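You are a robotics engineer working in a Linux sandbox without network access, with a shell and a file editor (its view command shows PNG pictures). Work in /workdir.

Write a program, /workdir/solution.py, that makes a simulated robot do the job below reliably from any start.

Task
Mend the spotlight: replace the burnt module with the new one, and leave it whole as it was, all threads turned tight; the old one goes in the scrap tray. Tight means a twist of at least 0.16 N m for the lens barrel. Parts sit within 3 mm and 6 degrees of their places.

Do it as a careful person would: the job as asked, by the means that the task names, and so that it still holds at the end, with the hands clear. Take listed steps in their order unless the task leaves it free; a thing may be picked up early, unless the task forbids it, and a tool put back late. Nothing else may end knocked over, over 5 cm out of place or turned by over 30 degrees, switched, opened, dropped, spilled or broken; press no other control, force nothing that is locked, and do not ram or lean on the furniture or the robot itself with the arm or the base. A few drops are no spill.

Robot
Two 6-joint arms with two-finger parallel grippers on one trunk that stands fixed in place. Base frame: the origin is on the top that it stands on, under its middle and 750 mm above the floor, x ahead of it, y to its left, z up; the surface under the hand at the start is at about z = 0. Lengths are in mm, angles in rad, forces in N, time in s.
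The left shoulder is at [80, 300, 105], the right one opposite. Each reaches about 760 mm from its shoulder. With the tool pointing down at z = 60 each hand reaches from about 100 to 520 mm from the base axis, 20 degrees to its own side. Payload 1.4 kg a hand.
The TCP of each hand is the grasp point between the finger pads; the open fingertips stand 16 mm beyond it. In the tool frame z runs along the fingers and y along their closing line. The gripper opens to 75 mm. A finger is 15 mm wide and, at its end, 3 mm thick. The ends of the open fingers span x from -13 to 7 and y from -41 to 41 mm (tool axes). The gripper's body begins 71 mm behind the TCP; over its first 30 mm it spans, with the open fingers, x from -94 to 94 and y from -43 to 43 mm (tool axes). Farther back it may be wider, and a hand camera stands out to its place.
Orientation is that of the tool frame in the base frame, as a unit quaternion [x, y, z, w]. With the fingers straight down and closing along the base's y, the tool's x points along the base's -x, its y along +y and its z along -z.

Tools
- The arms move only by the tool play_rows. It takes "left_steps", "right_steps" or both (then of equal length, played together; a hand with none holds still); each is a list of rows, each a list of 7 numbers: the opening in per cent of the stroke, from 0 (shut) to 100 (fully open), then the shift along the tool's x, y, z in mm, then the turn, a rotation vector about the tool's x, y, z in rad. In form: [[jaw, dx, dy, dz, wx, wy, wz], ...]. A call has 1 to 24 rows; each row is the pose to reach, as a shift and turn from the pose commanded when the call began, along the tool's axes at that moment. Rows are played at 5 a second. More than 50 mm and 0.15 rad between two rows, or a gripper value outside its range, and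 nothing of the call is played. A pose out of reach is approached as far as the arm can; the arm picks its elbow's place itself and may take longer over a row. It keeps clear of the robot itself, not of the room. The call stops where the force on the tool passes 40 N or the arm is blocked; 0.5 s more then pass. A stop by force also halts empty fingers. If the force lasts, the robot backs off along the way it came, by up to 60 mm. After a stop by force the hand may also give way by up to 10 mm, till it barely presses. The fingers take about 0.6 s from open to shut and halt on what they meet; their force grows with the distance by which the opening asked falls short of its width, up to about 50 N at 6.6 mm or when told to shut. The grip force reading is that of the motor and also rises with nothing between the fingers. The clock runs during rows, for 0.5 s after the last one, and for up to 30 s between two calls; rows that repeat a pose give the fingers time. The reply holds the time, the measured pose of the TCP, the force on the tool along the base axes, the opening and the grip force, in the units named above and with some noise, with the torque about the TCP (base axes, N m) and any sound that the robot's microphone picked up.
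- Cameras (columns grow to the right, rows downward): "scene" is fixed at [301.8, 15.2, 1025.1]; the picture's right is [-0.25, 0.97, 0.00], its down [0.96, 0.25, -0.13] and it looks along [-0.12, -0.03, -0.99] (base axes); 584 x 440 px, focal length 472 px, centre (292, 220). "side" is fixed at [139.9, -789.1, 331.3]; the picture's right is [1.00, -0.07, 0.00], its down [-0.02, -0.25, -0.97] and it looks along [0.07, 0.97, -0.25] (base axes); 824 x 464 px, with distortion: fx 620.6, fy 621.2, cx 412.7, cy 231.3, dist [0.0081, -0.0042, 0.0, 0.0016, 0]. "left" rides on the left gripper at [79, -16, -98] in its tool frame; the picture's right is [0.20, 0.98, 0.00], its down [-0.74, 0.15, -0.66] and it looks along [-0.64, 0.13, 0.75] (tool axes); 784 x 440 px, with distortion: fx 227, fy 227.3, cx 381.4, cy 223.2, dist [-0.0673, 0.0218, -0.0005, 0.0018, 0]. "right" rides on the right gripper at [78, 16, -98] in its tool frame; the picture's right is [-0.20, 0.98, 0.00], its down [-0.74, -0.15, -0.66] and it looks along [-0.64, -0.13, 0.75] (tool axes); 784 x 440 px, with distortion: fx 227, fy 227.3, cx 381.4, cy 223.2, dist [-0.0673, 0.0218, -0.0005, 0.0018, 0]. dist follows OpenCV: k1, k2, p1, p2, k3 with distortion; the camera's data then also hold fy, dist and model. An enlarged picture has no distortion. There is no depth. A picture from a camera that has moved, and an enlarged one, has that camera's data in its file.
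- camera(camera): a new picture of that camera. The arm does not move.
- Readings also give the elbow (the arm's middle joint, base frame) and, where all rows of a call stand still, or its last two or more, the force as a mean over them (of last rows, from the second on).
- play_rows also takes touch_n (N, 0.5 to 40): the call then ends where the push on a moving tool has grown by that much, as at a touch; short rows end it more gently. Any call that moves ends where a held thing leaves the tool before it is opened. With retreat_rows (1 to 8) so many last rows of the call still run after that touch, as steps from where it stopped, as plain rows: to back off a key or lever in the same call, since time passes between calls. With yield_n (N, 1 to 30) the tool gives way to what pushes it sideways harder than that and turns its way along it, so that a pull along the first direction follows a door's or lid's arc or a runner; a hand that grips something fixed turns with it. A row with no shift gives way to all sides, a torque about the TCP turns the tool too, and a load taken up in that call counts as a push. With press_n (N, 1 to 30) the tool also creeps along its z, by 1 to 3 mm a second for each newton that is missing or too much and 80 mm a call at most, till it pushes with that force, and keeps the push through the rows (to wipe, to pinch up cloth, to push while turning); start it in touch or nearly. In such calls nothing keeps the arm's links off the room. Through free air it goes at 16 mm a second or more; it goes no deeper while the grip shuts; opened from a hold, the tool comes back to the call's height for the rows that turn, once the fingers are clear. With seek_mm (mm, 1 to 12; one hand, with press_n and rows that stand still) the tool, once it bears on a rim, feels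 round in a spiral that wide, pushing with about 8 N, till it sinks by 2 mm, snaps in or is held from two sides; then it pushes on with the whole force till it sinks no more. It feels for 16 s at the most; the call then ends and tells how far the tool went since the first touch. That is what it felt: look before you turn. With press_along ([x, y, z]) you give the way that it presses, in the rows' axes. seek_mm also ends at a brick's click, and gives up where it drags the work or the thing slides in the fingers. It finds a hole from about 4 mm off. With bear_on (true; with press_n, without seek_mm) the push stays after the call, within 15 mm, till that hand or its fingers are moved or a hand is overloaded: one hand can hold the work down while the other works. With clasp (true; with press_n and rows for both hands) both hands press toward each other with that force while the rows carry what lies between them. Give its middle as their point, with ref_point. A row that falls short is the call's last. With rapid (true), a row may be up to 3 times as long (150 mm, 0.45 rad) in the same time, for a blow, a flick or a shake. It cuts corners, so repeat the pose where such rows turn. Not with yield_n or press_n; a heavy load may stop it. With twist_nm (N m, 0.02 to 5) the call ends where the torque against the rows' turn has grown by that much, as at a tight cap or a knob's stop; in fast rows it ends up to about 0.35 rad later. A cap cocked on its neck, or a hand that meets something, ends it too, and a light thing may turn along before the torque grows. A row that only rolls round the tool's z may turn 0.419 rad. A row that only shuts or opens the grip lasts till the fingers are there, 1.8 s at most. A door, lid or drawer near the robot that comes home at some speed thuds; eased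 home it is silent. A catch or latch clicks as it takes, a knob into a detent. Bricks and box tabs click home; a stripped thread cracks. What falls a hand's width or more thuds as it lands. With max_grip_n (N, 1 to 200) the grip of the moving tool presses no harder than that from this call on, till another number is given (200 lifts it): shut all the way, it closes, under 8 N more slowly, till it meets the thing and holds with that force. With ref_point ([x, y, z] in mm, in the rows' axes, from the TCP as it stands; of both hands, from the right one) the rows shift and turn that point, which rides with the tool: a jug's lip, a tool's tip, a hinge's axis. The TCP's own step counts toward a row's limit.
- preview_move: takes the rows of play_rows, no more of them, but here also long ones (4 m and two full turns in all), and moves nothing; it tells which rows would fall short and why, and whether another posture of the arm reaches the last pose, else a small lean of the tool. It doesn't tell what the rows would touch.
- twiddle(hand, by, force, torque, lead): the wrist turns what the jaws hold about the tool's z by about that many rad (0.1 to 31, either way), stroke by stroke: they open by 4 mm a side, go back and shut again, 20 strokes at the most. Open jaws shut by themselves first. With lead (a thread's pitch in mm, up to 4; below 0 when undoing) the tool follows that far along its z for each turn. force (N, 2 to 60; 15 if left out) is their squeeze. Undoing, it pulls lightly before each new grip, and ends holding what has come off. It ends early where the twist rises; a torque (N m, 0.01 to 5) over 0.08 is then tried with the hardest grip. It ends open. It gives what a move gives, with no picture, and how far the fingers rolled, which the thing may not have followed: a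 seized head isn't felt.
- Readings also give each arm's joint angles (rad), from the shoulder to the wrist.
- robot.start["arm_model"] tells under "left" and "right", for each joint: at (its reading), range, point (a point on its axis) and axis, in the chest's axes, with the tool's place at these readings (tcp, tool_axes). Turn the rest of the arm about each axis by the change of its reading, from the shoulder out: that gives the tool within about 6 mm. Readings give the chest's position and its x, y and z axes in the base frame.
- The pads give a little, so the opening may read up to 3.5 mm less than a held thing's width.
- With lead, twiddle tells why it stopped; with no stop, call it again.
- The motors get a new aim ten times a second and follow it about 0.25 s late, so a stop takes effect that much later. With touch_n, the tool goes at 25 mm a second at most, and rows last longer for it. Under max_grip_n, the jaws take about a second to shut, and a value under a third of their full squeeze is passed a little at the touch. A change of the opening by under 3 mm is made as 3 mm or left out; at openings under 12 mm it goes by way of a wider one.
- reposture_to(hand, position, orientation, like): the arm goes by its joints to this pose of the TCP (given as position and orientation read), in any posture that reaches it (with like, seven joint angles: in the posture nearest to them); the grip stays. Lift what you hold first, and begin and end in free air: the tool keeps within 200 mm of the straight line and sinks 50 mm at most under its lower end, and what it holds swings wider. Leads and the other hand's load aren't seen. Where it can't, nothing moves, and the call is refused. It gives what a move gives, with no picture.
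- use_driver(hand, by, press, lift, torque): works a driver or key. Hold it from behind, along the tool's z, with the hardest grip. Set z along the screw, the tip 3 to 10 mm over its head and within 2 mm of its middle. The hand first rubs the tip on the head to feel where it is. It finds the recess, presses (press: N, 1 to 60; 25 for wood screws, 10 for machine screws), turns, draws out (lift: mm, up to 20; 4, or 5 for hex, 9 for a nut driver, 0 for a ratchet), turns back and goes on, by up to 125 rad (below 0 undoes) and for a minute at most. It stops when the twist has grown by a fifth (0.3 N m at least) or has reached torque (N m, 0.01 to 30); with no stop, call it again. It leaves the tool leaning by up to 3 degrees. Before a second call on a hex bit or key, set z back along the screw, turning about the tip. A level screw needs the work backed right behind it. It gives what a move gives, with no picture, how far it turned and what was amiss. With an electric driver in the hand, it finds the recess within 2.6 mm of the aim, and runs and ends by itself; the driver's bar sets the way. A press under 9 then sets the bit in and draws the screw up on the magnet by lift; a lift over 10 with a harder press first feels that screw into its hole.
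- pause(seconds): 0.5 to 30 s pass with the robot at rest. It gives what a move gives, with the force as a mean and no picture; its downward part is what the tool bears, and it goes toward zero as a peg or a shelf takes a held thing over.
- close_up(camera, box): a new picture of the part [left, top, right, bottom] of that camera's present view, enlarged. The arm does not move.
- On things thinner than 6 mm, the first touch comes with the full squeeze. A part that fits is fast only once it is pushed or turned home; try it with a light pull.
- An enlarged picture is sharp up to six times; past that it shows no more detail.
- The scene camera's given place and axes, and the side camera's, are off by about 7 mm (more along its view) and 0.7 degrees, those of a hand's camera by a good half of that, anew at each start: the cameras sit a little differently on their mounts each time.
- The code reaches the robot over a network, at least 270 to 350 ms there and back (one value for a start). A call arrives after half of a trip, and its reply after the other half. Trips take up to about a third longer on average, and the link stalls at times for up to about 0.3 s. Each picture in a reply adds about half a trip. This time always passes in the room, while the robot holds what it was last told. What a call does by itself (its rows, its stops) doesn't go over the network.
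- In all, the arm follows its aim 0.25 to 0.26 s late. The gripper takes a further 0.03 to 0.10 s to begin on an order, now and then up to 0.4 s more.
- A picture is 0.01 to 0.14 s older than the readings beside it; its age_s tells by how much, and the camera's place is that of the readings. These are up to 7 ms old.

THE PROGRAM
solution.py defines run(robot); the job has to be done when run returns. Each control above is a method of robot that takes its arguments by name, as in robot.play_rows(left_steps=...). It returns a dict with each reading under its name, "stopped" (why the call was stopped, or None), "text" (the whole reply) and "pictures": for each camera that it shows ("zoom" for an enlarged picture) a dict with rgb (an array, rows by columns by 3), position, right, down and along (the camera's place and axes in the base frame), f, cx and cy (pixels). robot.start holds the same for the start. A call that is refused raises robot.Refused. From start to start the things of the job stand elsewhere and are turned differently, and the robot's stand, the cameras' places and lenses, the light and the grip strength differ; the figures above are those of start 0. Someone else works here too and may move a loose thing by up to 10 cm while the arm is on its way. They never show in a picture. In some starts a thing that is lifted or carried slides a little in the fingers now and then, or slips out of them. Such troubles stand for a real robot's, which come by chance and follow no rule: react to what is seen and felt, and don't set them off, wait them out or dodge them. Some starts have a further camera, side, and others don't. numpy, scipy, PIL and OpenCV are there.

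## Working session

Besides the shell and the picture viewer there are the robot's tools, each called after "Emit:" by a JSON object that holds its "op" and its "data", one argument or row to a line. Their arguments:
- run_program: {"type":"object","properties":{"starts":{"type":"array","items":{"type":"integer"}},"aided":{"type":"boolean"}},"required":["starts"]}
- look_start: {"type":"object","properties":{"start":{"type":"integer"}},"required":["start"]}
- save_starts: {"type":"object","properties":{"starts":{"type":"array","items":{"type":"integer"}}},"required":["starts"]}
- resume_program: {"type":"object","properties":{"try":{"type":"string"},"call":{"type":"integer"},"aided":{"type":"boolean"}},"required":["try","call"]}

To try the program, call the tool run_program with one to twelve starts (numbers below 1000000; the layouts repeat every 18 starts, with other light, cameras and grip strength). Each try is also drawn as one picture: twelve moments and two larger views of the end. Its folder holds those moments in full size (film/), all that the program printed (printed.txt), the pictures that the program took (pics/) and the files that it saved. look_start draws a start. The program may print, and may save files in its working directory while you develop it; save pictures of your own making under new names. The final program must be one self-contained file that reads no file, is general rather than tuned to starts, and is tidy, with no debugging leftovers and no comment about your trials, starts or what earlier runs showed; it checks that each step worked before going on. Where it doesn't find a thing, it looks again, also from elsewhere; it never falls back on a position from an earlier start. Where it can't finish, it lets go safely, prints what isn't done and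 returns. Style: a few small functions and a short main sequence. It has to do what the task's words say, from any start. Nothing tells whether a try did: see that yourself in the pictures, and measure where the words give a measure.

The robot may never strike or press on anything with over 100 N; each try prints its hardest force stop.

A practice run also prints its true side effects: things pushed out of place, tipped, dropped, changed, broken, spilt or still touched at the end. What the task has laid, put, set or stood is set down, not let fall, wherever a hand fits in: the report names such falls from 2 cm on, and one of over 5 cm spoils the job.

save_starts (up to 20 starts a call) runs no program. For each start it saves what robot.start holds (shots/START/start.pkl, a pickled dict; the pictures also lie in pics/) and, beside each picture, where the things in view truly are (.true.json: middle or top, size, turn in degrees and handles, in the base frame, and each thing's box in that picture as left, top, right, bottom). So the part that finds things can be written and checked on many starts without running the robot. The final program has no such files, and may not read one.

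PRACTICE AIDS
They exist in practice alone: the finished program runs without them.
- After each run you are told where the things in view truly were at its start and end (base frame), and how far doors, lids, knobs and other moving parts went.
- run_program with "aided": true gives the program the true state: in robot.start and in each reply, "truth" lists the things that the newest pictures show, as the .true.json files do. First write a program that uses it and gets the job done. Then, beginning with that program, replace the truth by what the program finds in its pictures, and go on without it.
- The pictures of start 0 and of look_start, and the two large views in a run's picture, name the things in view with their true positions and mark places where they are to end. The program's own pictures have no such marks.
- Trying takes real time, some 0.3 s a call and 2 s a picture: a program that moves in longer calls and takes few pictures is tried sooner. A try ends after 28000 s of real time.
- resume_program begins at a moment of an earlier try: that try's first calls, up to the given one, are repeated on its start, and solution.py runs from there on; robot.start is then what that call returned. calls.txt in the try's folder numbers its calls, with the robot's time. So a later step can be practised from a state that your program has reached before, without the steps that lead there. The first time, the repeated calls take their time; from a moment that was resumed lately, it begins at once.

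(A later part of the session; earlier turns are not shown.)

View /workdir/v/scenes0.png

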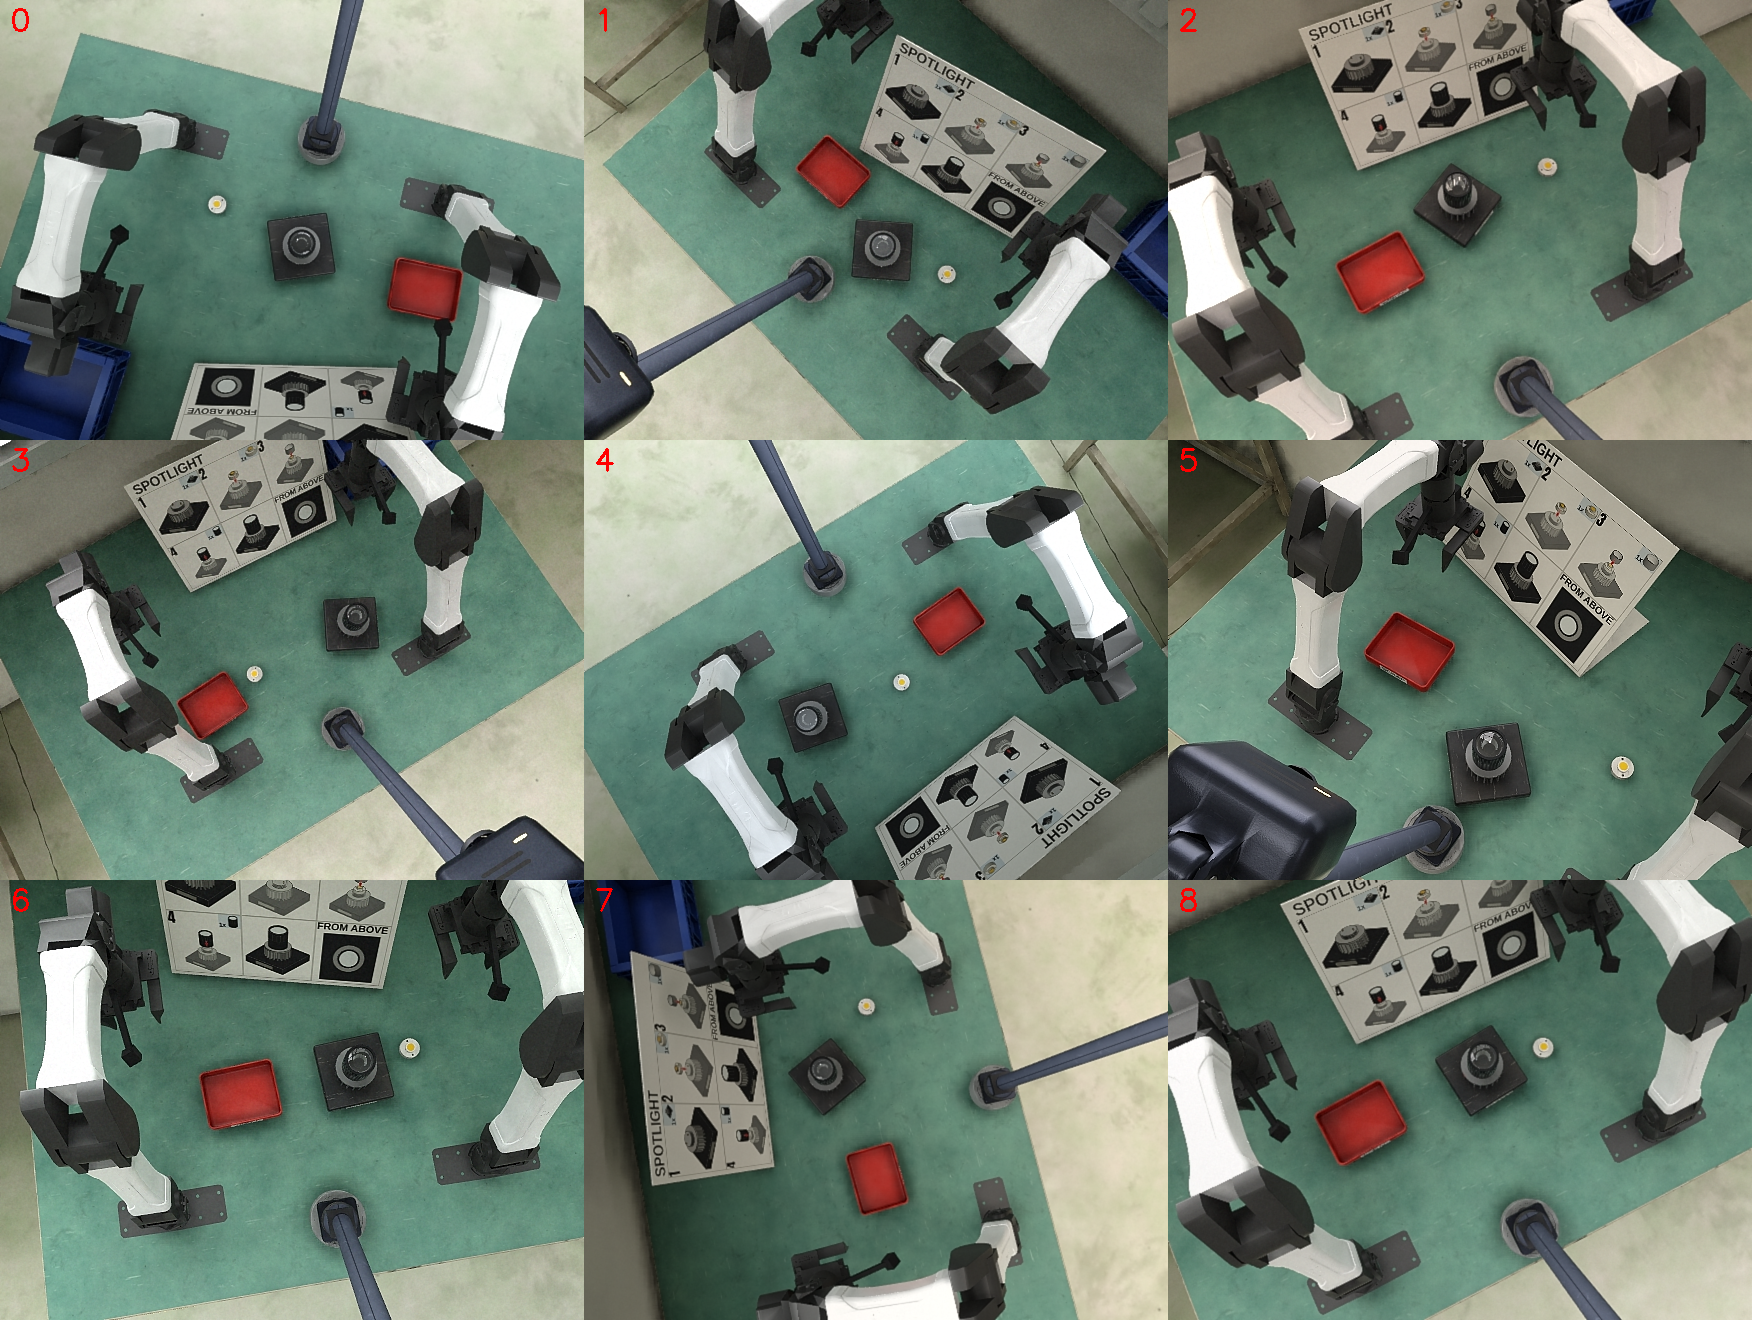

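View /workdir/v/scenes1.png

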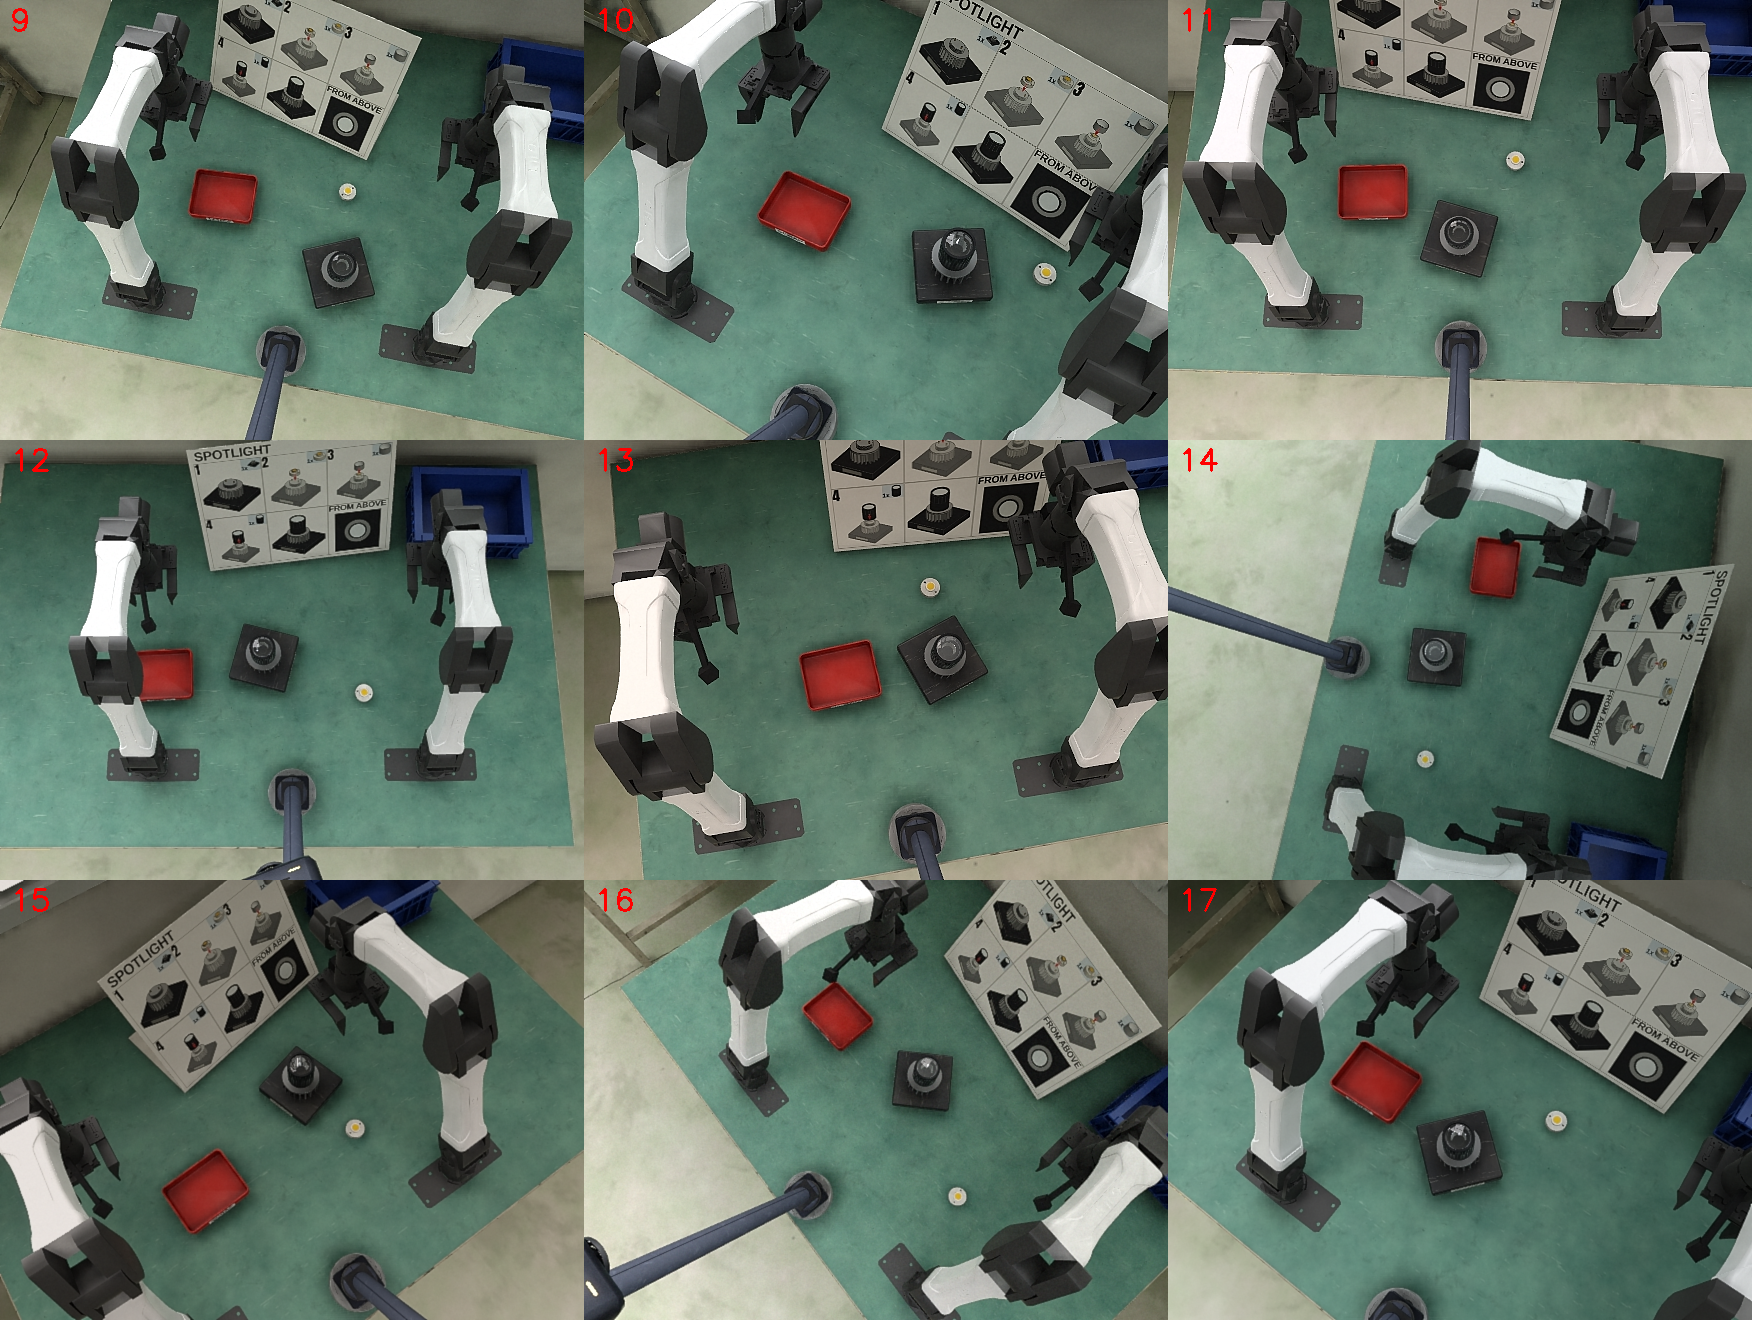

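```bash
cd /workdir; python3 -c "
import json,glob
for s in range(18):
    th={}
    for f in glob.glob(f'shots/{s}/pics/*.true.json'):
        for t in json.load(open(f))['things']: th[t['name']]=t
    print('---',s)
    for n,t in sorted(th.items()):
        if n=='scrap': continue
        print('  ',n,t.get('centre'),t['size'],t['yaw'],t.get('foot_top_z'))
"
```

```text
--- 0
   blue tote [625.0, -400.0, 50.0] [260.0, 180.0, 100.0] -91.0 [0.0, 100.0]
   burnt module [235.0, 17.0, 83.0] [38.0, 38.0, 17.0] -67.0 [74.0, 91.0]
   leaflet [570.0, 91.0, 133.0] [420.0, 193.0, 265.0] -76.0 [0.0, 265.0]
   lens barrel [235.0, 17.0, 91.0] [54.0, 54.0, 58.0] -67.0 [62.0, 120.0]
   new module [192.0, -181.0, 9.0] [38.0, 38.0, 17.0] -35.0 [0.0, 17.0]
   reflector cup [235.0, 17.0, 96.0] [40.0, 40.0, 22.0] -67.0 [85.0, 107.0]
   scrap tray [255.0, 290.0, 14.0] [140.0, 110.0, 28.0] -87.0 [0.0, 28.0]
   spotlight body [235.0, 17.0, 41.0] [130.0, 130.0, 81.0] -67.0 [0.0, 81.0]
--- 1
   blue tote [575.0, -550.0, 50.0] [260.0, 180.0, 100.0] -91.0 [0.0, 100.0]
   burnt module [155.0, -66.0, 83.0] [38.0, 38.0, 17.0] -50.0 [74.0, 91.0]
   leaflet [430.0, -43.0, 133.0] [420.0, 193.0, 265.0] -77.0 [0.0, 265.0]
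   lens barrel [155.0, -66.0, 91.0] [54.0, 54.0, 58.0] -50.0 [62.0, 120.0]
   new module [218.0, -205.0, 9.0] [38.0, 38.0, 17.0] -7.0 [0.0, 17.0]
   reflector cup [155.0, -66.0, 96.0] [40.0, 40.0, 22.0] -50.0 [85.0, 107.0]
   scrap tray [205.0, 140.0, 14.0] [140.0, 110.0, 28.0] -87.0 [0.0, 28.0]
   spotlight body [155.0, -66.0, 41.0] [130.0, 130.0, 81.0] -50.0 [0.0, 81.0]
--- 2
   blue tote [675.0, -550.0, 50.0] [260.0, 180.0, 100.0] -91.0 [0.0, 100.0]
   burnt module [363.0, -54.0, 83.0] [38.0, 38.0, 17.0] -63.0 [74.0, 91.0]
   leaflet [612.0, -120.0, 133.0] [420.0, 193.0, 265.0] -93.0 [0.0, 265.0]
   lens barrel [363.0, -54.0, 91.0] [54.0, 54.0, 58.0] -63.0 [62.0, 120.0]
   new module [355.0, -259.0, 9.0] [38.0, 38.0, 17.0] -86.0 [0.0, 17.0]
   reflector cup [363.0, -54.0, 96.0] [40.0, 40.0, 22.0] -63.0 [85.0, 107.0]
   scrap tray [305.0, 140.0, 14.0] [140.0, 110.0, 28.0] -87.0 [0.0, 28.0]
   spotlight body [363.0, -54.0, 41.0] [130.0, 130.0, 81.0] -63.0 [0.0, 81.0]
--- 3
   blue tote [575.0, -450.0, 50.0] [260.0, 180.0, 100.0] -91.0 [0.0, 100.0]
   burnt module [207.0, -152.0, 83.0] [38.0, 38.0, 17.0] -27.0 [74.0, 91.0]
   leaflet [569.0, -62.0, 133.0] [420.0, 193.0, 265.0] -93.0 [0.0, 265.0]
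   lens barrel [207.0, -152.0, 91.0] [54.0, 54.0, 58.0] -27.0 [62.0, 120.0]
   new module [221.0, 116.0, 9.0] [38.0, 38.0, 17.0] -40.0 [0.0, 17.0]
   reflector cup [206.0, -152.0, 96.0] [40.0, 40.0, 22.0] -27.0 [85.0, 107.0]
   scrap tray [205.0, 240.0, 14.0] [140.0, 110.0, 28.0] -87.0 [0.0, 28.0]
   spotlight body [207.0, -152.0, 41.0] [130.0, 130.0, 81.0] -27.0 [0.0, 81.0]
--- 4
   blue tote [625.0, -500.0, 50.0] [260.0, 180.0, 100.0] -91.0 [0.0, 100.0]
   burnt module [274.0, -203.0, 83.0] [38.0, 38.0, 17.0] -104.0 [74.0, 91.0]
   leaflet [642.0, 0.0, 133.0] [420.0, 193.0, 265.0] -85.0 [0.0, 265.0]
   lens barrel [274.0, -203.0, 91.0] [54.0, 54.0, 58.0] -104.0 [62.0, 120.0]
   new module [316.0, 16.0, 9.0] [38.0, 38.0, 17.0] 176.0 [0.0, 17.0]
   reflector cup [274.0, -203.0, 96.0] [40.0, 40.0, 22.0] -104.0 [85.0, 107.0]
   scrap tray [255.0, 190.0, 14.0] [140.0, 110.0, 28.0] -87.0 [0.0, 28.0]
   spotlight body [274.0, -203.0, 41.0] [130.0, 130.0, 81.0] -104.0 [0.0, 81.0]
--- 5
   blue tote [625.0, -450.0, 50.0] [260.0, 180.0, 100.0] -91.0 [0.0, 100.0]
   burnt module [157.0, 0.0, 83.0] [38.0, 38.0, 17.0] -137.0 [74.0, 91.0]
   leaflet [546.0, 127.0, 133.0] [420.0, 193.0, 265.0] -106.0 [0.0, 265.0]
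   lens barrel [157.0, 0.0, 91.0] [54.0, 54.0, 58.0] -137.0 [62.0, 120.0]
   new module [286.0, -195.0, 9.0] [38.0, 38.0, 17.0] -151.0 [0.0, 17.0]
   reflector cup [157.0, 0.0, 96.0] [40.0, 40.0, 22.0] -137.0 [85.0, 107.0]
   scrap tray [255.0, 240.0, 14.0] [140.0, 110.0, 28.0] -87.0 [0.0, 28.0]
   spotlight body [157.0, 0.0, 41.0] [130.0, 130.0, 81.0] -137.0 [0.0, 81.0]
--- 6
   blue tote [625.0, -550.0, 50.0] [260.0, 180.0, 100.0] -91.0 [0.0, 100.0]
   burnt module [264.0, -79.0, 83.0] [38.0, 38.0, 17.0] -87.0 [74.0, 91.0]
   leaflet [565.0, 14.0, 133.0] [420.0, 193.0, 265.0] -104.0 [0.0, 265.0]
   lens barrel [264.0, -79.0, 91.0] [54.0, 54.0, 58.0] -87.0 [62.0, 120.0]
   new module [294.0, -197.0, 9.0] [38.0, 38.0, 17.0] -170.0 [0.0, 17.0]
   reflector cup [264.0, -79.0, 96.0] [40.0, 40.0, 22.0] -87.0 [85.0, 107.0]
   scrap tray [255.0, 140.0, 14.0] [140.0, 110.0, 28.0] -87.0 [0.0, 28.0]
   spotlight body [264.0, -79.0, 41.0] [130.0, 130.0, 81.0] -87.0 [0.0, 81.0]
--- 7
   blue tote [675.0, -550.0, 50.0] [260.0, 180.0, 100.0] -91.0 [0.0, 100.0]
   burnt module [364.0, -111.0, 83.0] [38.0, 38.0, 17.0] -63.0 [74.0, 91.0]
   leaflet [607.0, -154.0, 133.0] [420.0, 193.0, 265.0] -95.0 [0.0, 265.0]
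   lens barrel [364.0, -111.0, 91.0] [54.0, 54.0, 58.0] -63.0 [62.0, 120.0]
   new module [239.0, -255.0, 9.0] [38.0, 38.0, 17.0] -54.0 [0.0, 17.0]
   reflector cup [364.0, -111.0, 96.0] [40.0, 40.0, 22.0] -63.0 [85.0, 107.0]
   scrap tray [305.0, 140.0, 14.0] [140.0, 110.0, 28.0] -87.0 [0.0, 28.0]
   spotlight body [364.0, -111.0, 41.0] [130.0, 130.0, 81.0] -63.0 [0.0, 81.0]
--- 8
   blue tote [675.0, -500.0, 50.0] [260.0, 180.0, 100.0] -91.0 [0.0, 100.0]
   burnt module [295.0, -54.0, 83.0] [38.0, 38.0, 17.0] -84.0 [74.0, 91.0]
   leaflet [543.0, -75.0, 133.0] [420.0, 193.0, 265.0] -91.0 [0.0, 265.0]
   lens barrel [295.0, -54.0, 91.0] [54.0, 54.0, 58.0] -84.0 [62.0, 120.0]
   new module [283.0, -182.0, 9.0] [38.0, 38.0, 17.0] 130.0 [0.0, 17.0]
   reflector cup [295.0, -54.0, 96.0] [40.0, 40.0, 22.0] -84.0 [85.0, 107.0]
   scrap tray [305.0, 190.0, 14.0] [140.0, 110.0, 28.0] -87.0 [0.0, 28.0]
   spotlight body [295.0, -54.0, 41.0] [130.0, 130.0, 81.0] -84.0 [0.0, 81.0]
--- 9
   blue tote [675.0, -500.0, 50.0] [260.0, 180.0, 100.0] -91.0 [0.0, 100.0]
   burnt module [181.0, -90.0, 83.0] [38.0, 38.0, 17.0] -67.0 [74.0, 91.0]
   leaflet [607.0, 60.0, 133.0] [420.0, 193.0, 265.0] -107.0 [0.0, 265.0]
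   lens barrel [181.0, -90.0, 91.0] [54.0, 54.0, 58.0] -67.0 [62.0, 120.0]
   new module [369.0, -83.0, 9.0] [38.0, 38.0, 17.0] 133.0 [0.0, 17.0]
   reflector cup [181.0, -90.0, 96.0] [40.0, 40.0, 22.0] -67.0 [85.0, 107.0]
   scrap tray [305.0, 190.0, 14.0] [140.0, 110.0, 28.0] -87.0 [0.0, 28.0]
   spotlight body [181.0, -90.0, 41.0] [130.0, 130.0, 81.0] -67.0 [0.0, 81.0]
--- 10
   blue tote [675.0, -500.0, 50.0] [260.0, 180.0, 100.0] -91.0 [0.0, 100.0]
   burnt module [339.0, -89.0, 83.0] [38.0, 38.0, 17.0] -59.0 [74.0, 91.0]
   leaflet [594.0, -67.0, 133.0] [420.0, 193.0, 265.0] -99.0 [0.0, 265.0]
   lens barrel [339.0, -89.0, 91.0] [54.0, 54.0, 58.0] -59.0 [62.0, 120.0]
   new module [405.0, -239.0, 9.0] [38.0, 38.0, 17.0] -118.0 [0.0, 17.0]
   reflector cup [339.0, -89.0, 96.0] [40.0, 40.0, 22.0] -59.0 [85.0, 107.0]
   scrap tray [305.0, 190.0, 14.0] [140.0, 110.0, 28.0] -87.0 [0.0, 28.0]
   spotlight body [339.0, -89.0, 41.0] [130.0, 130.0, 81.0] -59.0 [0.0, 81.0]
--- 11
   blue tote [675.0, -500.0, 50.0] [260.0, 180.0, 100.0] -91.0 [0.0, 100.0]
   burnt module [214.0, 9.0, 83.0] [38.0, 38.0, 17.0] -105.0 [74.0, 91.0]
   leaflet [602.0, 56.0, 133.0] [420.0, 193.0, 265.0] -99.0 [0.0, 265.0]
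   lens barrel [214.0, 9.0, 91.0] [54.0, 54.0, 58.0] -105.0 [62.0, 120.0]
   new module [383.0, -103.0, 9.0] [38.0, 38.0, 17.0] -104.0 [0.0, 17.0]
   reflector cup [214.0, 9.0, 96.0] [40.0, 40.0, 22.0] -105.0 [85.0, 107.0]
   scrap tray [305.0, 190.0, 14.0] [140.0, 110.0, 28.0] -87.0 [0.0, 28.0]
   spotlight body [214.0, 9.0, 41.0] [130.0, 130.0, 81.0] -105.0 [0.0, 81.0]
--- 12
   blue tote [625.0, -400.0, 50.0] [260.0, 180.0, 100.0] -91.0 [0.0, 100.0]
   burnt module [294.0, 62.0, 83.0] [38.0, 38.0, 17.0] -14.0 [74.0, 91.0]
   leaflet [626.0, -7.0, 133.0] [420.0, 193.0, 265.0] -83.0 [0.0, 265.0]
   lens barrel [294.0, 62.0, 91.0] [54.0, 54.0, 58.0] -14.0 [62.0, 120.0]
   new module [216.0, -159.0, 9.0] [38.0, 38.0, 17.0] 75.0 [0.0, 17.0]
   reflector cup [294.0, 62.0, 96.0] [40.0, 40.0, 22.0] -14.0 [85.0, 107.0]
   scrap tray [255.0, 290.0, 14.0] [140.0, 110.0, 28.0] -87.0 [0.0, 28.0]
   spotlight body [294.0, 62.0, 41.0] [130.0, 130.0, 81.0] -14.0 [0.0, 81.0]
--- 13
   blue tote [675.0, -600.0, 50.0] [260.0, 180.0, 100.0] -91.0 [0.0, 100.0]
   burnt module [303.0, -106.0, 83.0] [38.0, 38.0, 17.0] -71.0 [74.0, 91.0]
   leaflet [640.0, -152.0, 133.0] [420.0, 193.0, 265.0] -94.0 [0.0, 265.0]
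   lens barrel [303.0, -106.0, 91.0] [54.0, 54.0, 58.0] -71.0 [62.0, 120.0]
   new module [451.0, -112.0, 9.0] [38.0, 38.0, 17.0] -143.0 [0.0, 17.0]
   reflector cup [303.0, -106.0, 96.0] [40.0, 40.0, 22.0] -71.0 [85.0, 107.0]
   scrap tray [305.0, 90.0, 14.0] [140.0, 110.0, 28.0] -87.0 [0.0, 28.0]
   spotlight body [303.0, -106.0, 41.0] [130.0, 130.0, 81.0] -71.0 [0.0, 81.0]
--- 14
   blue tote [675.0, -400.0, 50.0] [260.0, 180.0, 100.0] -91.0 [0.0, 100.0]
   burnt module [209.0, 45.0, 83.0] [38.0, 38.0, 17.0] -85.0 [74.0, 91.0]
   leaflet [641.0, 98.0, 133.0] [420.0, 193.0, 265.0] -101.0 [0.0, 265.0]
   lens barrel [209.0, 45.0, 91.0] [54.0, 54.0, 58.0] -85.0 [62.0, 120.0]
   new module [230.0, -195.0, 9.0] [38.0, 38.0, 17.0] 159.0 [0.0, 17.0]
   reflector cup [209.0, 45.0, 96.0] [40.0, 40.0, 22.0] -85.0 [85.0, 107.0]
   scrap tray [305.0, 290.0, 14.0] [140.0, 110.0, 28.0] -87.0 [0.0, 28.0]
   spotlight body [209.0, 45.0, 41.0] [130.0, 130.0, 81.0] -85.0 [0.0, 81.0]
--- 15
   blue tote [675.0, -550.0, 50.0] [260.0, 180.0, 100.0] -91.0 [0.0, 100.0]
   burnt module [384.0, -144.0, 83.0] [38.0, 38.0, 17.0] -164.0 [74.0, 91.0]
   leaflet [651.0, -120.0, 133.0] [420.0, 193.0, 265.0] -79.0 [0.0, 265.0]
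   lens barrel [384.0, -144.0, 91.0] [54.0, 54.0, 58.0] -164.0 [62.0, 120.0]
   new module [241.0, -182.0, 9.0] [38.0, 38.0, 17.0] 99.0 [0.0, 17.0]
   reflector cup [384.0, -144.0, 96.0] [40.0, 40.0, 22.0] -164.0 [85.0, 107.0]
   scrap tray [305.0, 140.0, 14.0] [140.0, 110.0, 28.0] -87.0 [0.0, 28.0]
   spotlight body [384.0, -144.0, 41.0] [130.0, 130.0, 81.0] -164.0 [0.0, 81.0]
--- 16
   blue tote [675.0, -400.0, 50.0] [260.0, 180.0, 100.0] -91.0 [0.0, 100.0]
   burnt module [359.0, 42.0, 83.0] [38.0, 38.0, 17.0] -136.0 [74.0, 91.0]
   leaflet [669.0, 31.0, 133.0] [420.0, 193.0, 265.0] -100.0 [0.0, 265.0]
   lens barrel [359.0, 42.0, 91.0] [54.0, 54.0, 58.0] -136.0 [62.0, 120.0]
   new module [250.0, -205.0, 9.0] [38.0, 38.0, 17.0] -159.0 [0.0, 17.0]
   reflector cup [359.0, 42.0, 96.0] [40.0, 40.0, 22.0] -136.0 [85.0, 107.0]
   scrap tray [305.0, 290.0, 14.0] [140.0, 110.0, 28.0] -87.0 [0.0, 28.0]
   spotlight body [359.0, 42.0, 41.0] [130.0, 130.0, 81.0] -136.0 [0.0, 81.0]
--- 17
   blue tote [675.0, -400.0, 50.0] [260.0, 180.0, 100.0] -91.0 [0.0, 100.0]
   burnt module [286.0, 85.0, 83.0] [38.0, 38.0, 17.0] -40.0 [74.0, 91.0]
   leaflet [667.0, 32.0, 133.0] [420.0, 193.0, 265.0] -90.0 [0.0, 265.0]
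   lens barrel [286.0, 85.0, 91.0] [54.0, 54.0, 58.0] -40.0 [62.0, 120.0]
   new module [441.0, -25.0, 9.0] [38.0, 38.0, 17.0] -92.0 [0.0, 17.0]
   reflector cup [286.0, 85.0, 96.0] [40.0, 40.0, 22.0] -40.0 [85.0, 107.0]
   scrap tray [305.0, 290.0, 14.0] [140.0, 110.0, 28.0] -87.0 [0.0, 28.0]
   spotlight body [286.0, 85.0, 41.0] [130.0, 130.0, 81.0] -40.0 [0.0, 81.0]
```

```bash
cd /workdir; cat > solution.py <<'EOF'
import numpy as np, cv2
def save(name, r):
    p = r["pictures"]["zoom"]
    cv2.imwrite(name + ".png", p["rgb"][:, :, ::-1])
    print(name, p["rgb"].shape, {k: v for k, v in p.items() if k != "rgb"})
def run(robot):
    T = {t["name"]: t for t in robot.start["truth"]} if isinstance(robot.start["truth"], list) else robot.start["truth"]
    print(robot.start["truth"])
    r = robot.close_up(camera="scene", box=[270, 30, 530, 240]); save("leaf", r); print(r["text"], list(r))
    save("leaf1", robot.close_up(camera="scene", box=[290, 50, 390, 130]))
    save("leaf2", robot.close_up(camera="scene", box=[350, 90, 450, 170]))
    save("leaf3", robot.close_up(camera="scene", box=[410, 130, 510, 210]))
    save("leaf4", robot.close_up(camera="scene", box=[275, 110, 395, 200]))
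    save("spot", robot.close_up(camera="scene", box=[260, 210, 340, 290]))
    save("mod", robot.close_up(camera="scene", box=[340, 250, 390, 300]))
    r = robot.camera(camera="side"); print(r["text"], list(r))
EOF
```

```text
(no output)
```

Emit:
{"op": "run_program", "data": {
  "starts": [1],
  "aided": true
}}

```text
start 1: the program ran to its end; ended at 4 s after 8 calls; force stops 0; side effects: none; picture: runs/002_start1/film.png
truly, at the start (base frame, mm): spotlight body middle [155.0, -66.0, 41.0], turned -50.0 degrees; new module middle [218.0, -205.0, 9.0], turned -7.0 degrees; reflector cup middle [155.0, -66.0, 96.0], turned -50.0 degrees; lens barrel middle [155.0, -66.0, 91.0], turned -50.0 degrees; burnt module middle [155.0, -66.0, 83.0], turned -50.0 degrees; scrap top [205.0, 140.0, 4.0], turned -87.0 degrees; scrap tray middle [205.0, 140.0, 14.0], turned -87.0 degrees; leaflet middle [430.0, -43.0, 133.0], turned -77.0 degrees; blue tote middle [575.0, -550.0, 50.0], turned -91.0 degrees
truly, at the end (base frame, mm): spotlight body middle [155.0, -66.0, 41.0], turned -50.0 degrees; new module middle [218.0, -205.0, 9.0], turned -7.0 degrees; reflector cup middle [155.0, -66.0, 96.0], turned -50.0 degrees; lens barrel middle [155.0, -66.0, 91.0], turned -50.0 degrees; burnt module middle [155.0, -66.0, 83.0], turned -50.0 degrees; scrap top [205.0, 140.0, 4.0], turned -87.0 degrees; scrap tray middle [205.0, 140.0, 14.0], turned -87.0 degrees; leaflet middle [430.0, -43.0, 133.0], turned -77.0 degrees; blue tote middle [575.0, -550.0, 50.0], turned -91.0 degrees
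oot_top_z': [74.0, 91.0]}, {'name': 'scrap', 'top': [205.0, 140.0, 4.0], 'size': [134.0, 104.0], 'yaw': -87.0}, {'name': 'scrap tray', 'centre': [205.0, 140.0, 14.0], 'size': [140.0, 110.0, 28.0], 'yaw': -87.0, 'tilt': 0, 'foot_top_z': [0.0, 28.0]}, {'name': 'leaflet', 'centre': [430.0, -43.0, 133.0], 'size': [420.0, 193.0, 265.0], 'yaw': -77.0, 'tilt': 0, 'foot_top_z': [0.0, 265.0]}, {'name': 'blue tote', 'centre': [575.0, -550.0, 50.0], 'size': [260.0, 180.0, 100.0], 'yaw': -91.0, 'tilt': 0, 'foot_top_z': [0.0, 100.0]}]
leaf (440, 584, 3) {'position': array([  87.3, -122.9, 1008.1]), 'right': array([ 0.6924, -0.7215,  0.    ]), 'down': array([-0.7137, -0.685 , -0.1466]), 'along': array([ 0.1058,  0.1015, -0.9892]), 'f': 929.4, 'cx': 65.7, 'cy': 398.1, 'age_s': 0.078}
2.10 times; it has an f, cx and cy of its own ['stopped', 'text', '2.10 times; it has an f, cx and cy of its own', 'truth', 'pictures']
leaf1 (440, 584, 3) {'position': array([  87.3, -122.9, 1008.1]), 'right': array([ 0.6924, -0.7215,  0.    ]), 'down': array([-0.7137, -0.685 , -0.1466]), 'along': array([ 0.1058,  0.1015, -0.9892]), 'f': 2439.6, 'cx': 28.0, 'cy': 935.0, 'age_s': 0.072}
leaf2 (440, 584, 3) {'position': array([  87.3, -122.9, 1008.1]), 'right': array([ 0.6924, -0.7215,  0.    ]), 'down': array([-0.7137, -0.685 , -0.1466]), 'along': array([ 0.1058,  0.1015, -0.9892]), 'f': 2439.6, 'cx': -302.0, 'cy': 715.0, 'age_s': 0.047}
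leaf3 (440, 584, 3) {'position': array([  87.3, -122.9, 1008.1]), 'right': array([ 0.6924, -0.7215,  0.    ]), 'down': array([-0.7137, -0.685 , -0.1466]), 'along': array([ 0.1058,  0.1015, -0.9892]), 'f': 2439.6, 'cx': -632.0, 'cy': 495.0, 'age_s': 0.041}
leaf4 (440, 584, 3) {'position': array([  87.3, -122.9, 1008.1]), 'right': array([ 0.6924, -0.7215,  0.    ]), 'down': array([-0.7137, -0.685 , -0.1466]), 'along': array([ 0.1058,  0.1015, -0.9892]), 'f': 2158.7, 'cx': 82.7, 'cy': 536.3, 'age_s': 0.102}
spot (440, 584, 3) {'position': array([  87.3, -122.9, 1008.1]), 'right': array([ 0.6924, -0.7215,  0.    ]), 'down': array([-0.7137, -0.685 , -0.1466]), 'along': array([ 0.1058,  0.1015, -0.9892]), 'f': 2439.6, 'cx': 248.0, 'cy': 55.0, 'age_s': 0.097}
mod (440, 584, 3) {'position': array([  87.3, -122.9, 1008.1]), 'right': array([ 0.6924, -0.7215,  0.    ]), 'down': array([-0.7137, -0.685 , -0.1466]), 'along': array([ 0.1058,  0.1015, -0.9892]), 'f': 3903.3, 'cx': -350.4, 'cy': -264.0, 'age_s': 0.091}
taken ['stopped', 'text', 'taken', 'truth', 'pictures']
```

```bash
cd /workdir; ls -R runs/002_start1 | head -50; cat runs/002_start1/calls.txt; cd runs/002_start1; python3 -c "
import cv2,numpy as np,glob
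f=lambda n: cv2.imread(glob.glob('**/'+n+'.png',recursive=True)[0])
cv2.imwrite('/workdir/v/a.png',np.vstack([np.hstack([f('leaf1'),f('leaf2'),f('leaf3')]),np.hstack([f('leaf4'),f('spot'),f('mod')])]))"
```

```text
runs/002_start1:
calls.txt
film
film.png
leaf.png
leaf1.png
leaf2.png
leaf3.png
leaf4.png
mod.png
pics
printed.txt
solution.py
spot.png

runs/002_start1/film:
00_0s.png
01_0s.png
02_0s.png
03_0s.png
04_0s.png
05_0s.png
06_4s.png
07_4s.png
08_4s.png
09_4s.png
10_4s.png
11_4s.png

runs/002_start1/pics:
000_left.json
000_left.png
000_right.json
000_right.png
000_scene.json
000_scene.png
000_side.json
000_side.png
001_zoom.json
001_zoom.png
002_zoom.json
002_zoom.png
003_zoom.json
003_zoom.png
004_zoom.json
004_zoom.png
005_zoom.json
005_zoom.png
006_zoom.json
006_zoom.png
1 0.2 s close_up
2 0.7 s close_up
3 1.1 s close_up
4 1.6 s close_up
5 2.0 s close_up
6 2.5 s close_up
7 2.9 s close_up
8 3.4 s camera
```

View /workdir/v/a.png

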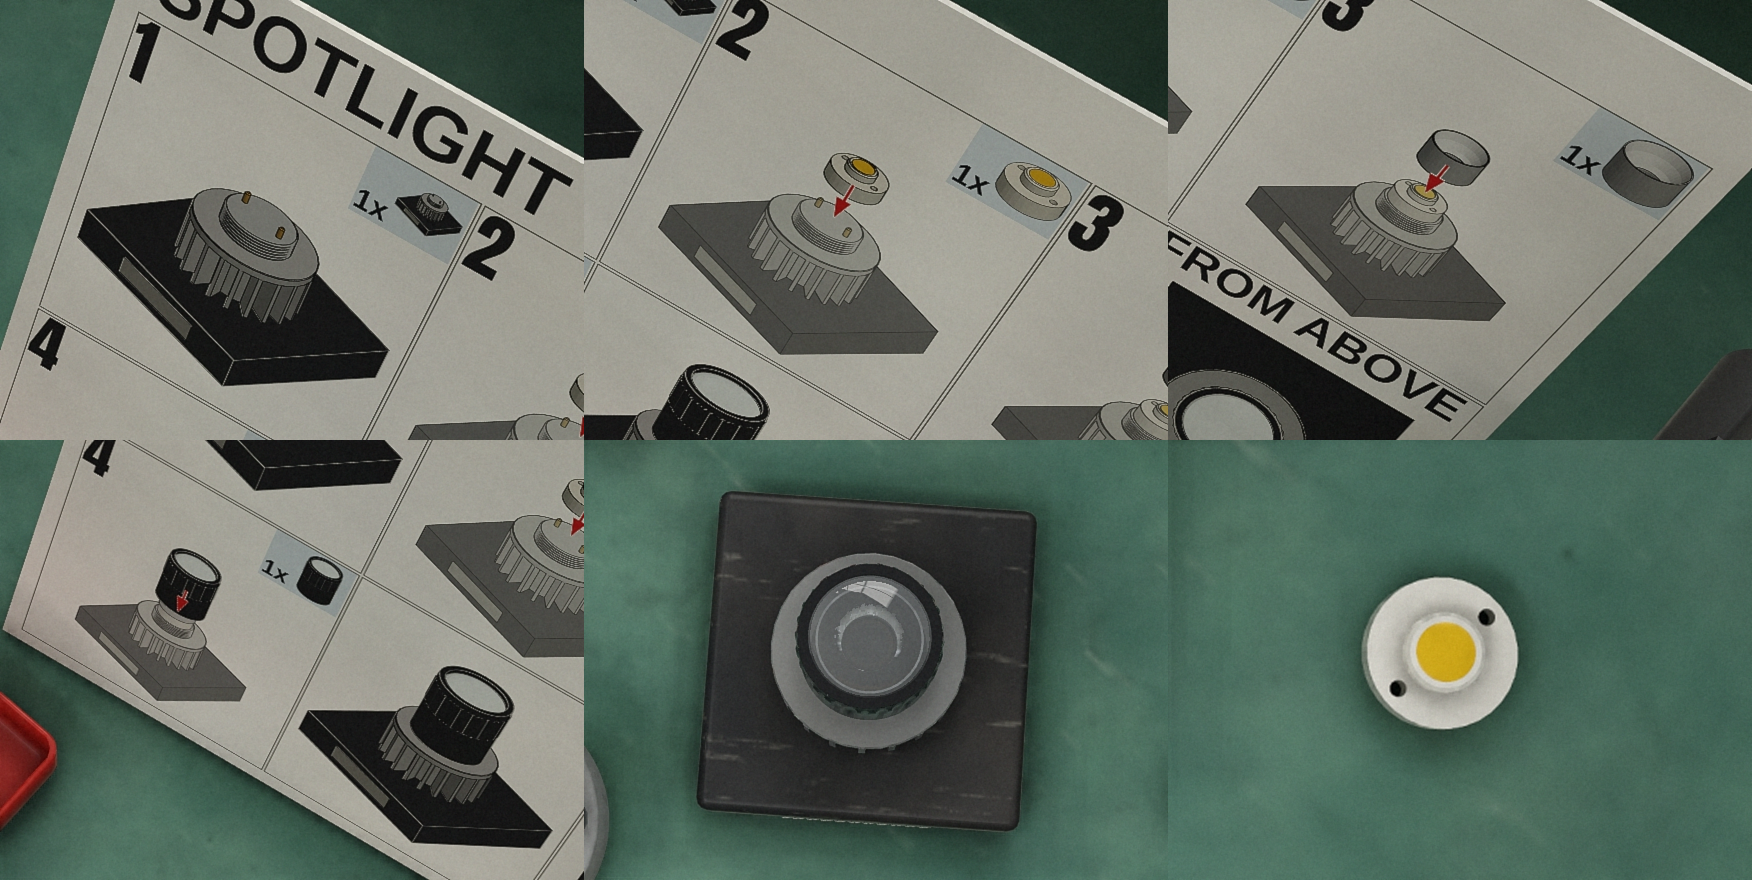

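```bash
cd /workdir; cat > kin.py <<'EOF'
import numpy as np
from scipy.spatial.transform import Rotation as Rot
def rot(v): return Rot.from_rotvec(v).as_matrix()
def pose(R,p):
    T=np.eye(4); T[:3,:3]=R; T[:3,3]=p; return T
def tool_rot(az, lean):
    return rot([0,0,az])@rot([0,-lean,0])@np.diag([-1.,1,-1])
class Chain:
    def __init__(s, start, side):
        m=start['arm_model'][side]; keep=[0,1,3,4,5,6]
        s.at=np.array(m['at'])[keep]; s.range=np.array(m['range'])[keep]
        s.point=np.array(m['point'])[keep]+start['chest position']; s.axis=np.array(m['axis'])[keep]
        s.axis/=np.linalg.norm(s.axis,axis=1)[:,None]
        s.tool=pose(Rot.from_matrix(np.array(m['tool_axes']).T).as_matrix(), np.array(m['tcp'])+start['chest position'])
    def fk(s,q):
        T=np.eye(4); pts=[];ax=[]
        for a,p,d in zip(s.axis,s.point,q-s.at):
            pts.append(T[:3,:3]@p+T[:3,3]); ax.append(T[:3,:3]@a)
            R=rot(a*d); T=T@pose(R,p-R@p)
        return T@s.tool,np.array(pts),np.array(ax)
    def ik(s,G,q=None):
        if q is None:
            q=s.at.copy(); d=G[:3,3]-s.point[0]; q[0]=np.arctan2(d[1],d[0])*s.axis[0,2]
        for _ in range(60):
            T,p,a=s.fk(q)
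            e=np.r_[(G[:3,3]-T[:3,3])/300,Rot.from_matrix(G[:3,:3]@T[:3,:3].T).as_rotvec()]
            if abs(e).max()<1e-4: return q
            J=np.vstack([np.cross(a,T[:3,3]-p).T/300,a.T])
            dq=np.linalg.solve(J.T@J+1e-4*np.eye(6),J.T@e); q=q+dq*min(1,0.4/abs(dq).max())
        return None
    def margin(s,G):
        q=s.ik(G)
        return -9 if q is None else min((q-s.range[:,0]).min(),(s.range[:,1]-q).min())
EOF
python3 -c "
from kin import *
import pickle
st=pickle.load(open('shots/6/start.pkl','rb'))
c=Chain(st,'right')
T,p,a=c.fk(np.array([0,0,np.pi/2,np.pi/2,np.pi/2,0]));print(T.round(3));print(p.round(1));print(a.round(3))
for lean in (0,10,20,30,45):
  for az in (0,45,90):
    out=[]
    for r in (150,200,250,300,350,400,450,500,550,600,650):
        zs=[z for z in range(0,330,10) if c.margin(pose(tool_rot(np.radians(az),np.radians(lean)),[60+r,-300,z]))>0.03]
        out.append('%3d-%3d'%(zs[0],zs[-1]) if zs else '   -   ')
    print('lean',lean,'az',az,*out)
"
```

```text
[[  -1.       0.       0.     281.153]
 [   0.       1.      -0.    -299.981]
 [  -0.      -0.      -1.     188.792]
 [   0.       0.       0.       1.   ]]
[[  60.2 -300.    64.1]
 [  80.2 -300.   105. ]
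 [  80.2 -299.9  369. ]
 [ 325.2 -300.   429.1]
 [ 364.7 -300.1  355. ]
 [ 325.2 -300.   319.7]]
[[ 0.  0.  1.]
 [ 0.  1.  0.]
 [ 0.  1.  0.]
 [ 0.  1.  0.]
 [-1.  0. -0.]
 [ 0. -0. -1.]]
lean 0 az 0   0-160   0-170   0-170   0-160   0-140   0-100   0- 40    -       -       -       -   
lean 0 az 45   0-150   0-170   0-170   0-160   0-140   0-110   0- 60    -       -       -       -   
lean 0 az 90   0-140   0-160   0-170   0-170   0-150   0-130   0- 90   0- 30    -       -       -   
lean 10 az 0   0-180   0-200   0-210   0-200   0-190   0-160   0-120   0- 40    -       -       -   
lean 10 az 45   0-170   0-190   0-190   0-190   0-180   0-150   0-110   0- 40    -       -       -   
lean 10 az 90   0-140   0-160   0-160   0-160   0-150   0-130   0- 90   0- 30    -       -       -   
lean 20 az 0   0-220   0-240   0-250   0-250   0-240   0-220   0-190   0-130   0- 20    -       -   
lean 20 az 45   0-190   0-210   0-220   0-220   0-210   0-190   0-160   0-110    -       -       -   
lean 20 az 90   0-130   0-150   0-160   0-160   0-150   0-120   0- 90   0- 20    -       -       -   
lean 30 az 0   0-250   0-280   0-290   0-300   0-290   0-270   0-250   0-200   0-130   0- 10    -   
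lean 30 az 45   0-190   0-230   0-250   0-250   0-250   0-230   0-210   0-160   0- 70    -       -   
lean 30 az 90   0-110   0-130   0-140   0-140   0-140   0-110   0- 80   0- 10    -       -       -   
lean 45 az 0   0-320   0-320   0-320   0-320   0-320   0-320   0-320   0-290   0-240   0-170   0- 60
lean 45 az 45   0-170   0-250   0-280   0-300   0-300   0-300   0-270   0-230   0-170   0- 70    -   
lean 45 az 90    -       -      0-110   0-110   0-110   0- 90   0- 50    -       -       -       -   
```

```bash
cd /workdir; cat > lib0.py <<'EOF'
import pickle, cv2
LOG=[]
def rvec(R): return Rot.from_matrix(R).as_rotvec()
class Arm:
    def __init__(s, robot, side):
        s.robot=robot; s.side=side; s.chain=Chain(robot.start,side); s.jaw=100.
        s.take(robot.start); s.cmd=s.T.copy(); s.jaw=min(100,s.opening/0.75)
    def take(s,r):
        s.r=r; k=s.side+'_'
        if k+'position' not in r: return
        s.T=pose(Rot.from_quat(r[k+'orientation']).as_matrix(), r[k+'position'])
        s.q=np.array(r[k+'joint angles'])[[0,1,3,4,5,6]]
        s.force=np.array(r[k+'force']); s.moment=np.array(r[k+'moment']); s.opening=r[k+'opening']; s.grip=r[k+'finger_force']
    def rows(s,poses,jaw=None,**kw):
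        if jaw is not None: s.jaw=jaw
        inv=np.linalg.inv(s.cmd)
        rows=[[float(s.jaw),*map(float,(inv@P)[:3,3]),*map(float,rvec((inv@P)[:3,:3]))] for P in poses]
        r=s.robot.play_rows(**{s.side+'_steps':rows},**kw)
        s.take(r); s.cmd=poses[-1].copy()
        if r['stopped']: s.cmd=s.T.copy()
        return r
    def path(s,G,step=35,turn=0.12):
        d=G[:3,3]-s.cmd[:3,3]; w=rvec(G[:3,:3]@s.cmd[:3,:3].T)
        n=int(max(1,np.ceil(max(np.linalg.norm(d)/step,np.linalg.norm(w)/turn))))
        return [pose(rot(w*t)@s.cmd[:3,:3],s.cmd[:3,3]+d*t) for t in np.arange(1,n+1)/n]
    def go(s,G,step=35,turn=0.12,jaw=None,**kw):
        P=s.path(G,step,turn)
        for i in range(0,len(P),24):
            r=s.rows(P[i:i+24],jaw,**kw)
            if r['stopped']: print('STOPPED',r['stopped']); break
        return r
    def err(s,G): return G[:3,3]-s.T[:3,3], rvec(G[:3,:3]@s.T[:3,:3].T)
    def show(s,tag,G=None):
        e,w=s.err(s.cmd if G is None else G)
        print(tag,'t',s.r.get('clock'),'p',s.T[:3,3],'err',e.round(1),np.degrees(w).round(1),'F',s.force,'M',s.moment,'open',s.opening,s.grip,s.r['stopped'] or '')
    def settle(s,G,n=3):
        for _ in range(n):
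            e,w=s.err(G)
            s.rows([pose(rot(w)@s.cmd[:3,:3],s.cmd[:3,3]+e)]); s.show('  settle',G)
def snap(robot,name,cam,box=None,arm=None):
    r=robot.close_up(camera=cam,box=[int(b) for b in box]) if box is not None else robot.camera(camera=cam)
    p=r['pictures']['zoom' if box is not None else cam]
    cv2.imwrite(name+'.png',p['rgb'][:,:,::-1])
    LOG.append(dict(name=name,pic=p,truth=r.get('truth'),T=None if arm is None else arm.T,q=None if arm is None else arm.q,opening=None if arm is None else arm.opening))
    return p
def dump(): pickle.dump(LOG,open('log.pkl','wb'))
def project(p,X):
    d=np.asarray(X,float)-p['position']; z=d@p['along']
    return np.stack([d@p['right']/z*p['f']+p['cx'],d@p['down']/z*p['f']+p['cy']],-1)
def around(p,X,h):
    u=project(p,X); return [u[0]-h,u[1]-h,u[0]+h,u[1]+h]
def truth(r): return {t['name']:t for t in r['truth']}
np.set_printoptions(suppress=True,linewidth=200)
EOF
cat > e1.py <<'EOF'
def run(robot):
    tr=truth(robot.start); S=np.array(tr['spotlight body']['centre']); S[2]=0
    a=Arm(robot,'right'); az=np.arctan2(S[1]+300,S[0]-60)
    G=pose(tool_rot(0,0.4),a.T[:3,3]+[-40,0,80]); r=a.go(G); print(r['text'],list(r['pictures'])); a.show('up')
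    for i,(lean,daz,z,back) in enumerate([(25,0,190,0),(25,0,150,0),(25,-40,150,0),(25,40,150,0),(0,0,150,0),(45,0,150,20)]):
        G=pose(tool_rot(az+np.radians(daz),np.radians(lean)),S+[-back*np.cos(az),-back*np.sin(az),z])
        a.go(G); a.show('go%d'%i); a.settle(G,3)
        snap(robot,'h%d'%i,'right',arm=a)
        snap(robot,'z%d'%i,'right',[231,90,531,300],arm=a)
        if i in (1,4): snap(robot,'s%d'%i,'scene',around(robot.start['pictures']['scene'],S+[0,0,120],70),arm=a)
    dump()
EOF
cat kin.py lib0.py e1.py > solution.py
```

```text
(no output)
```

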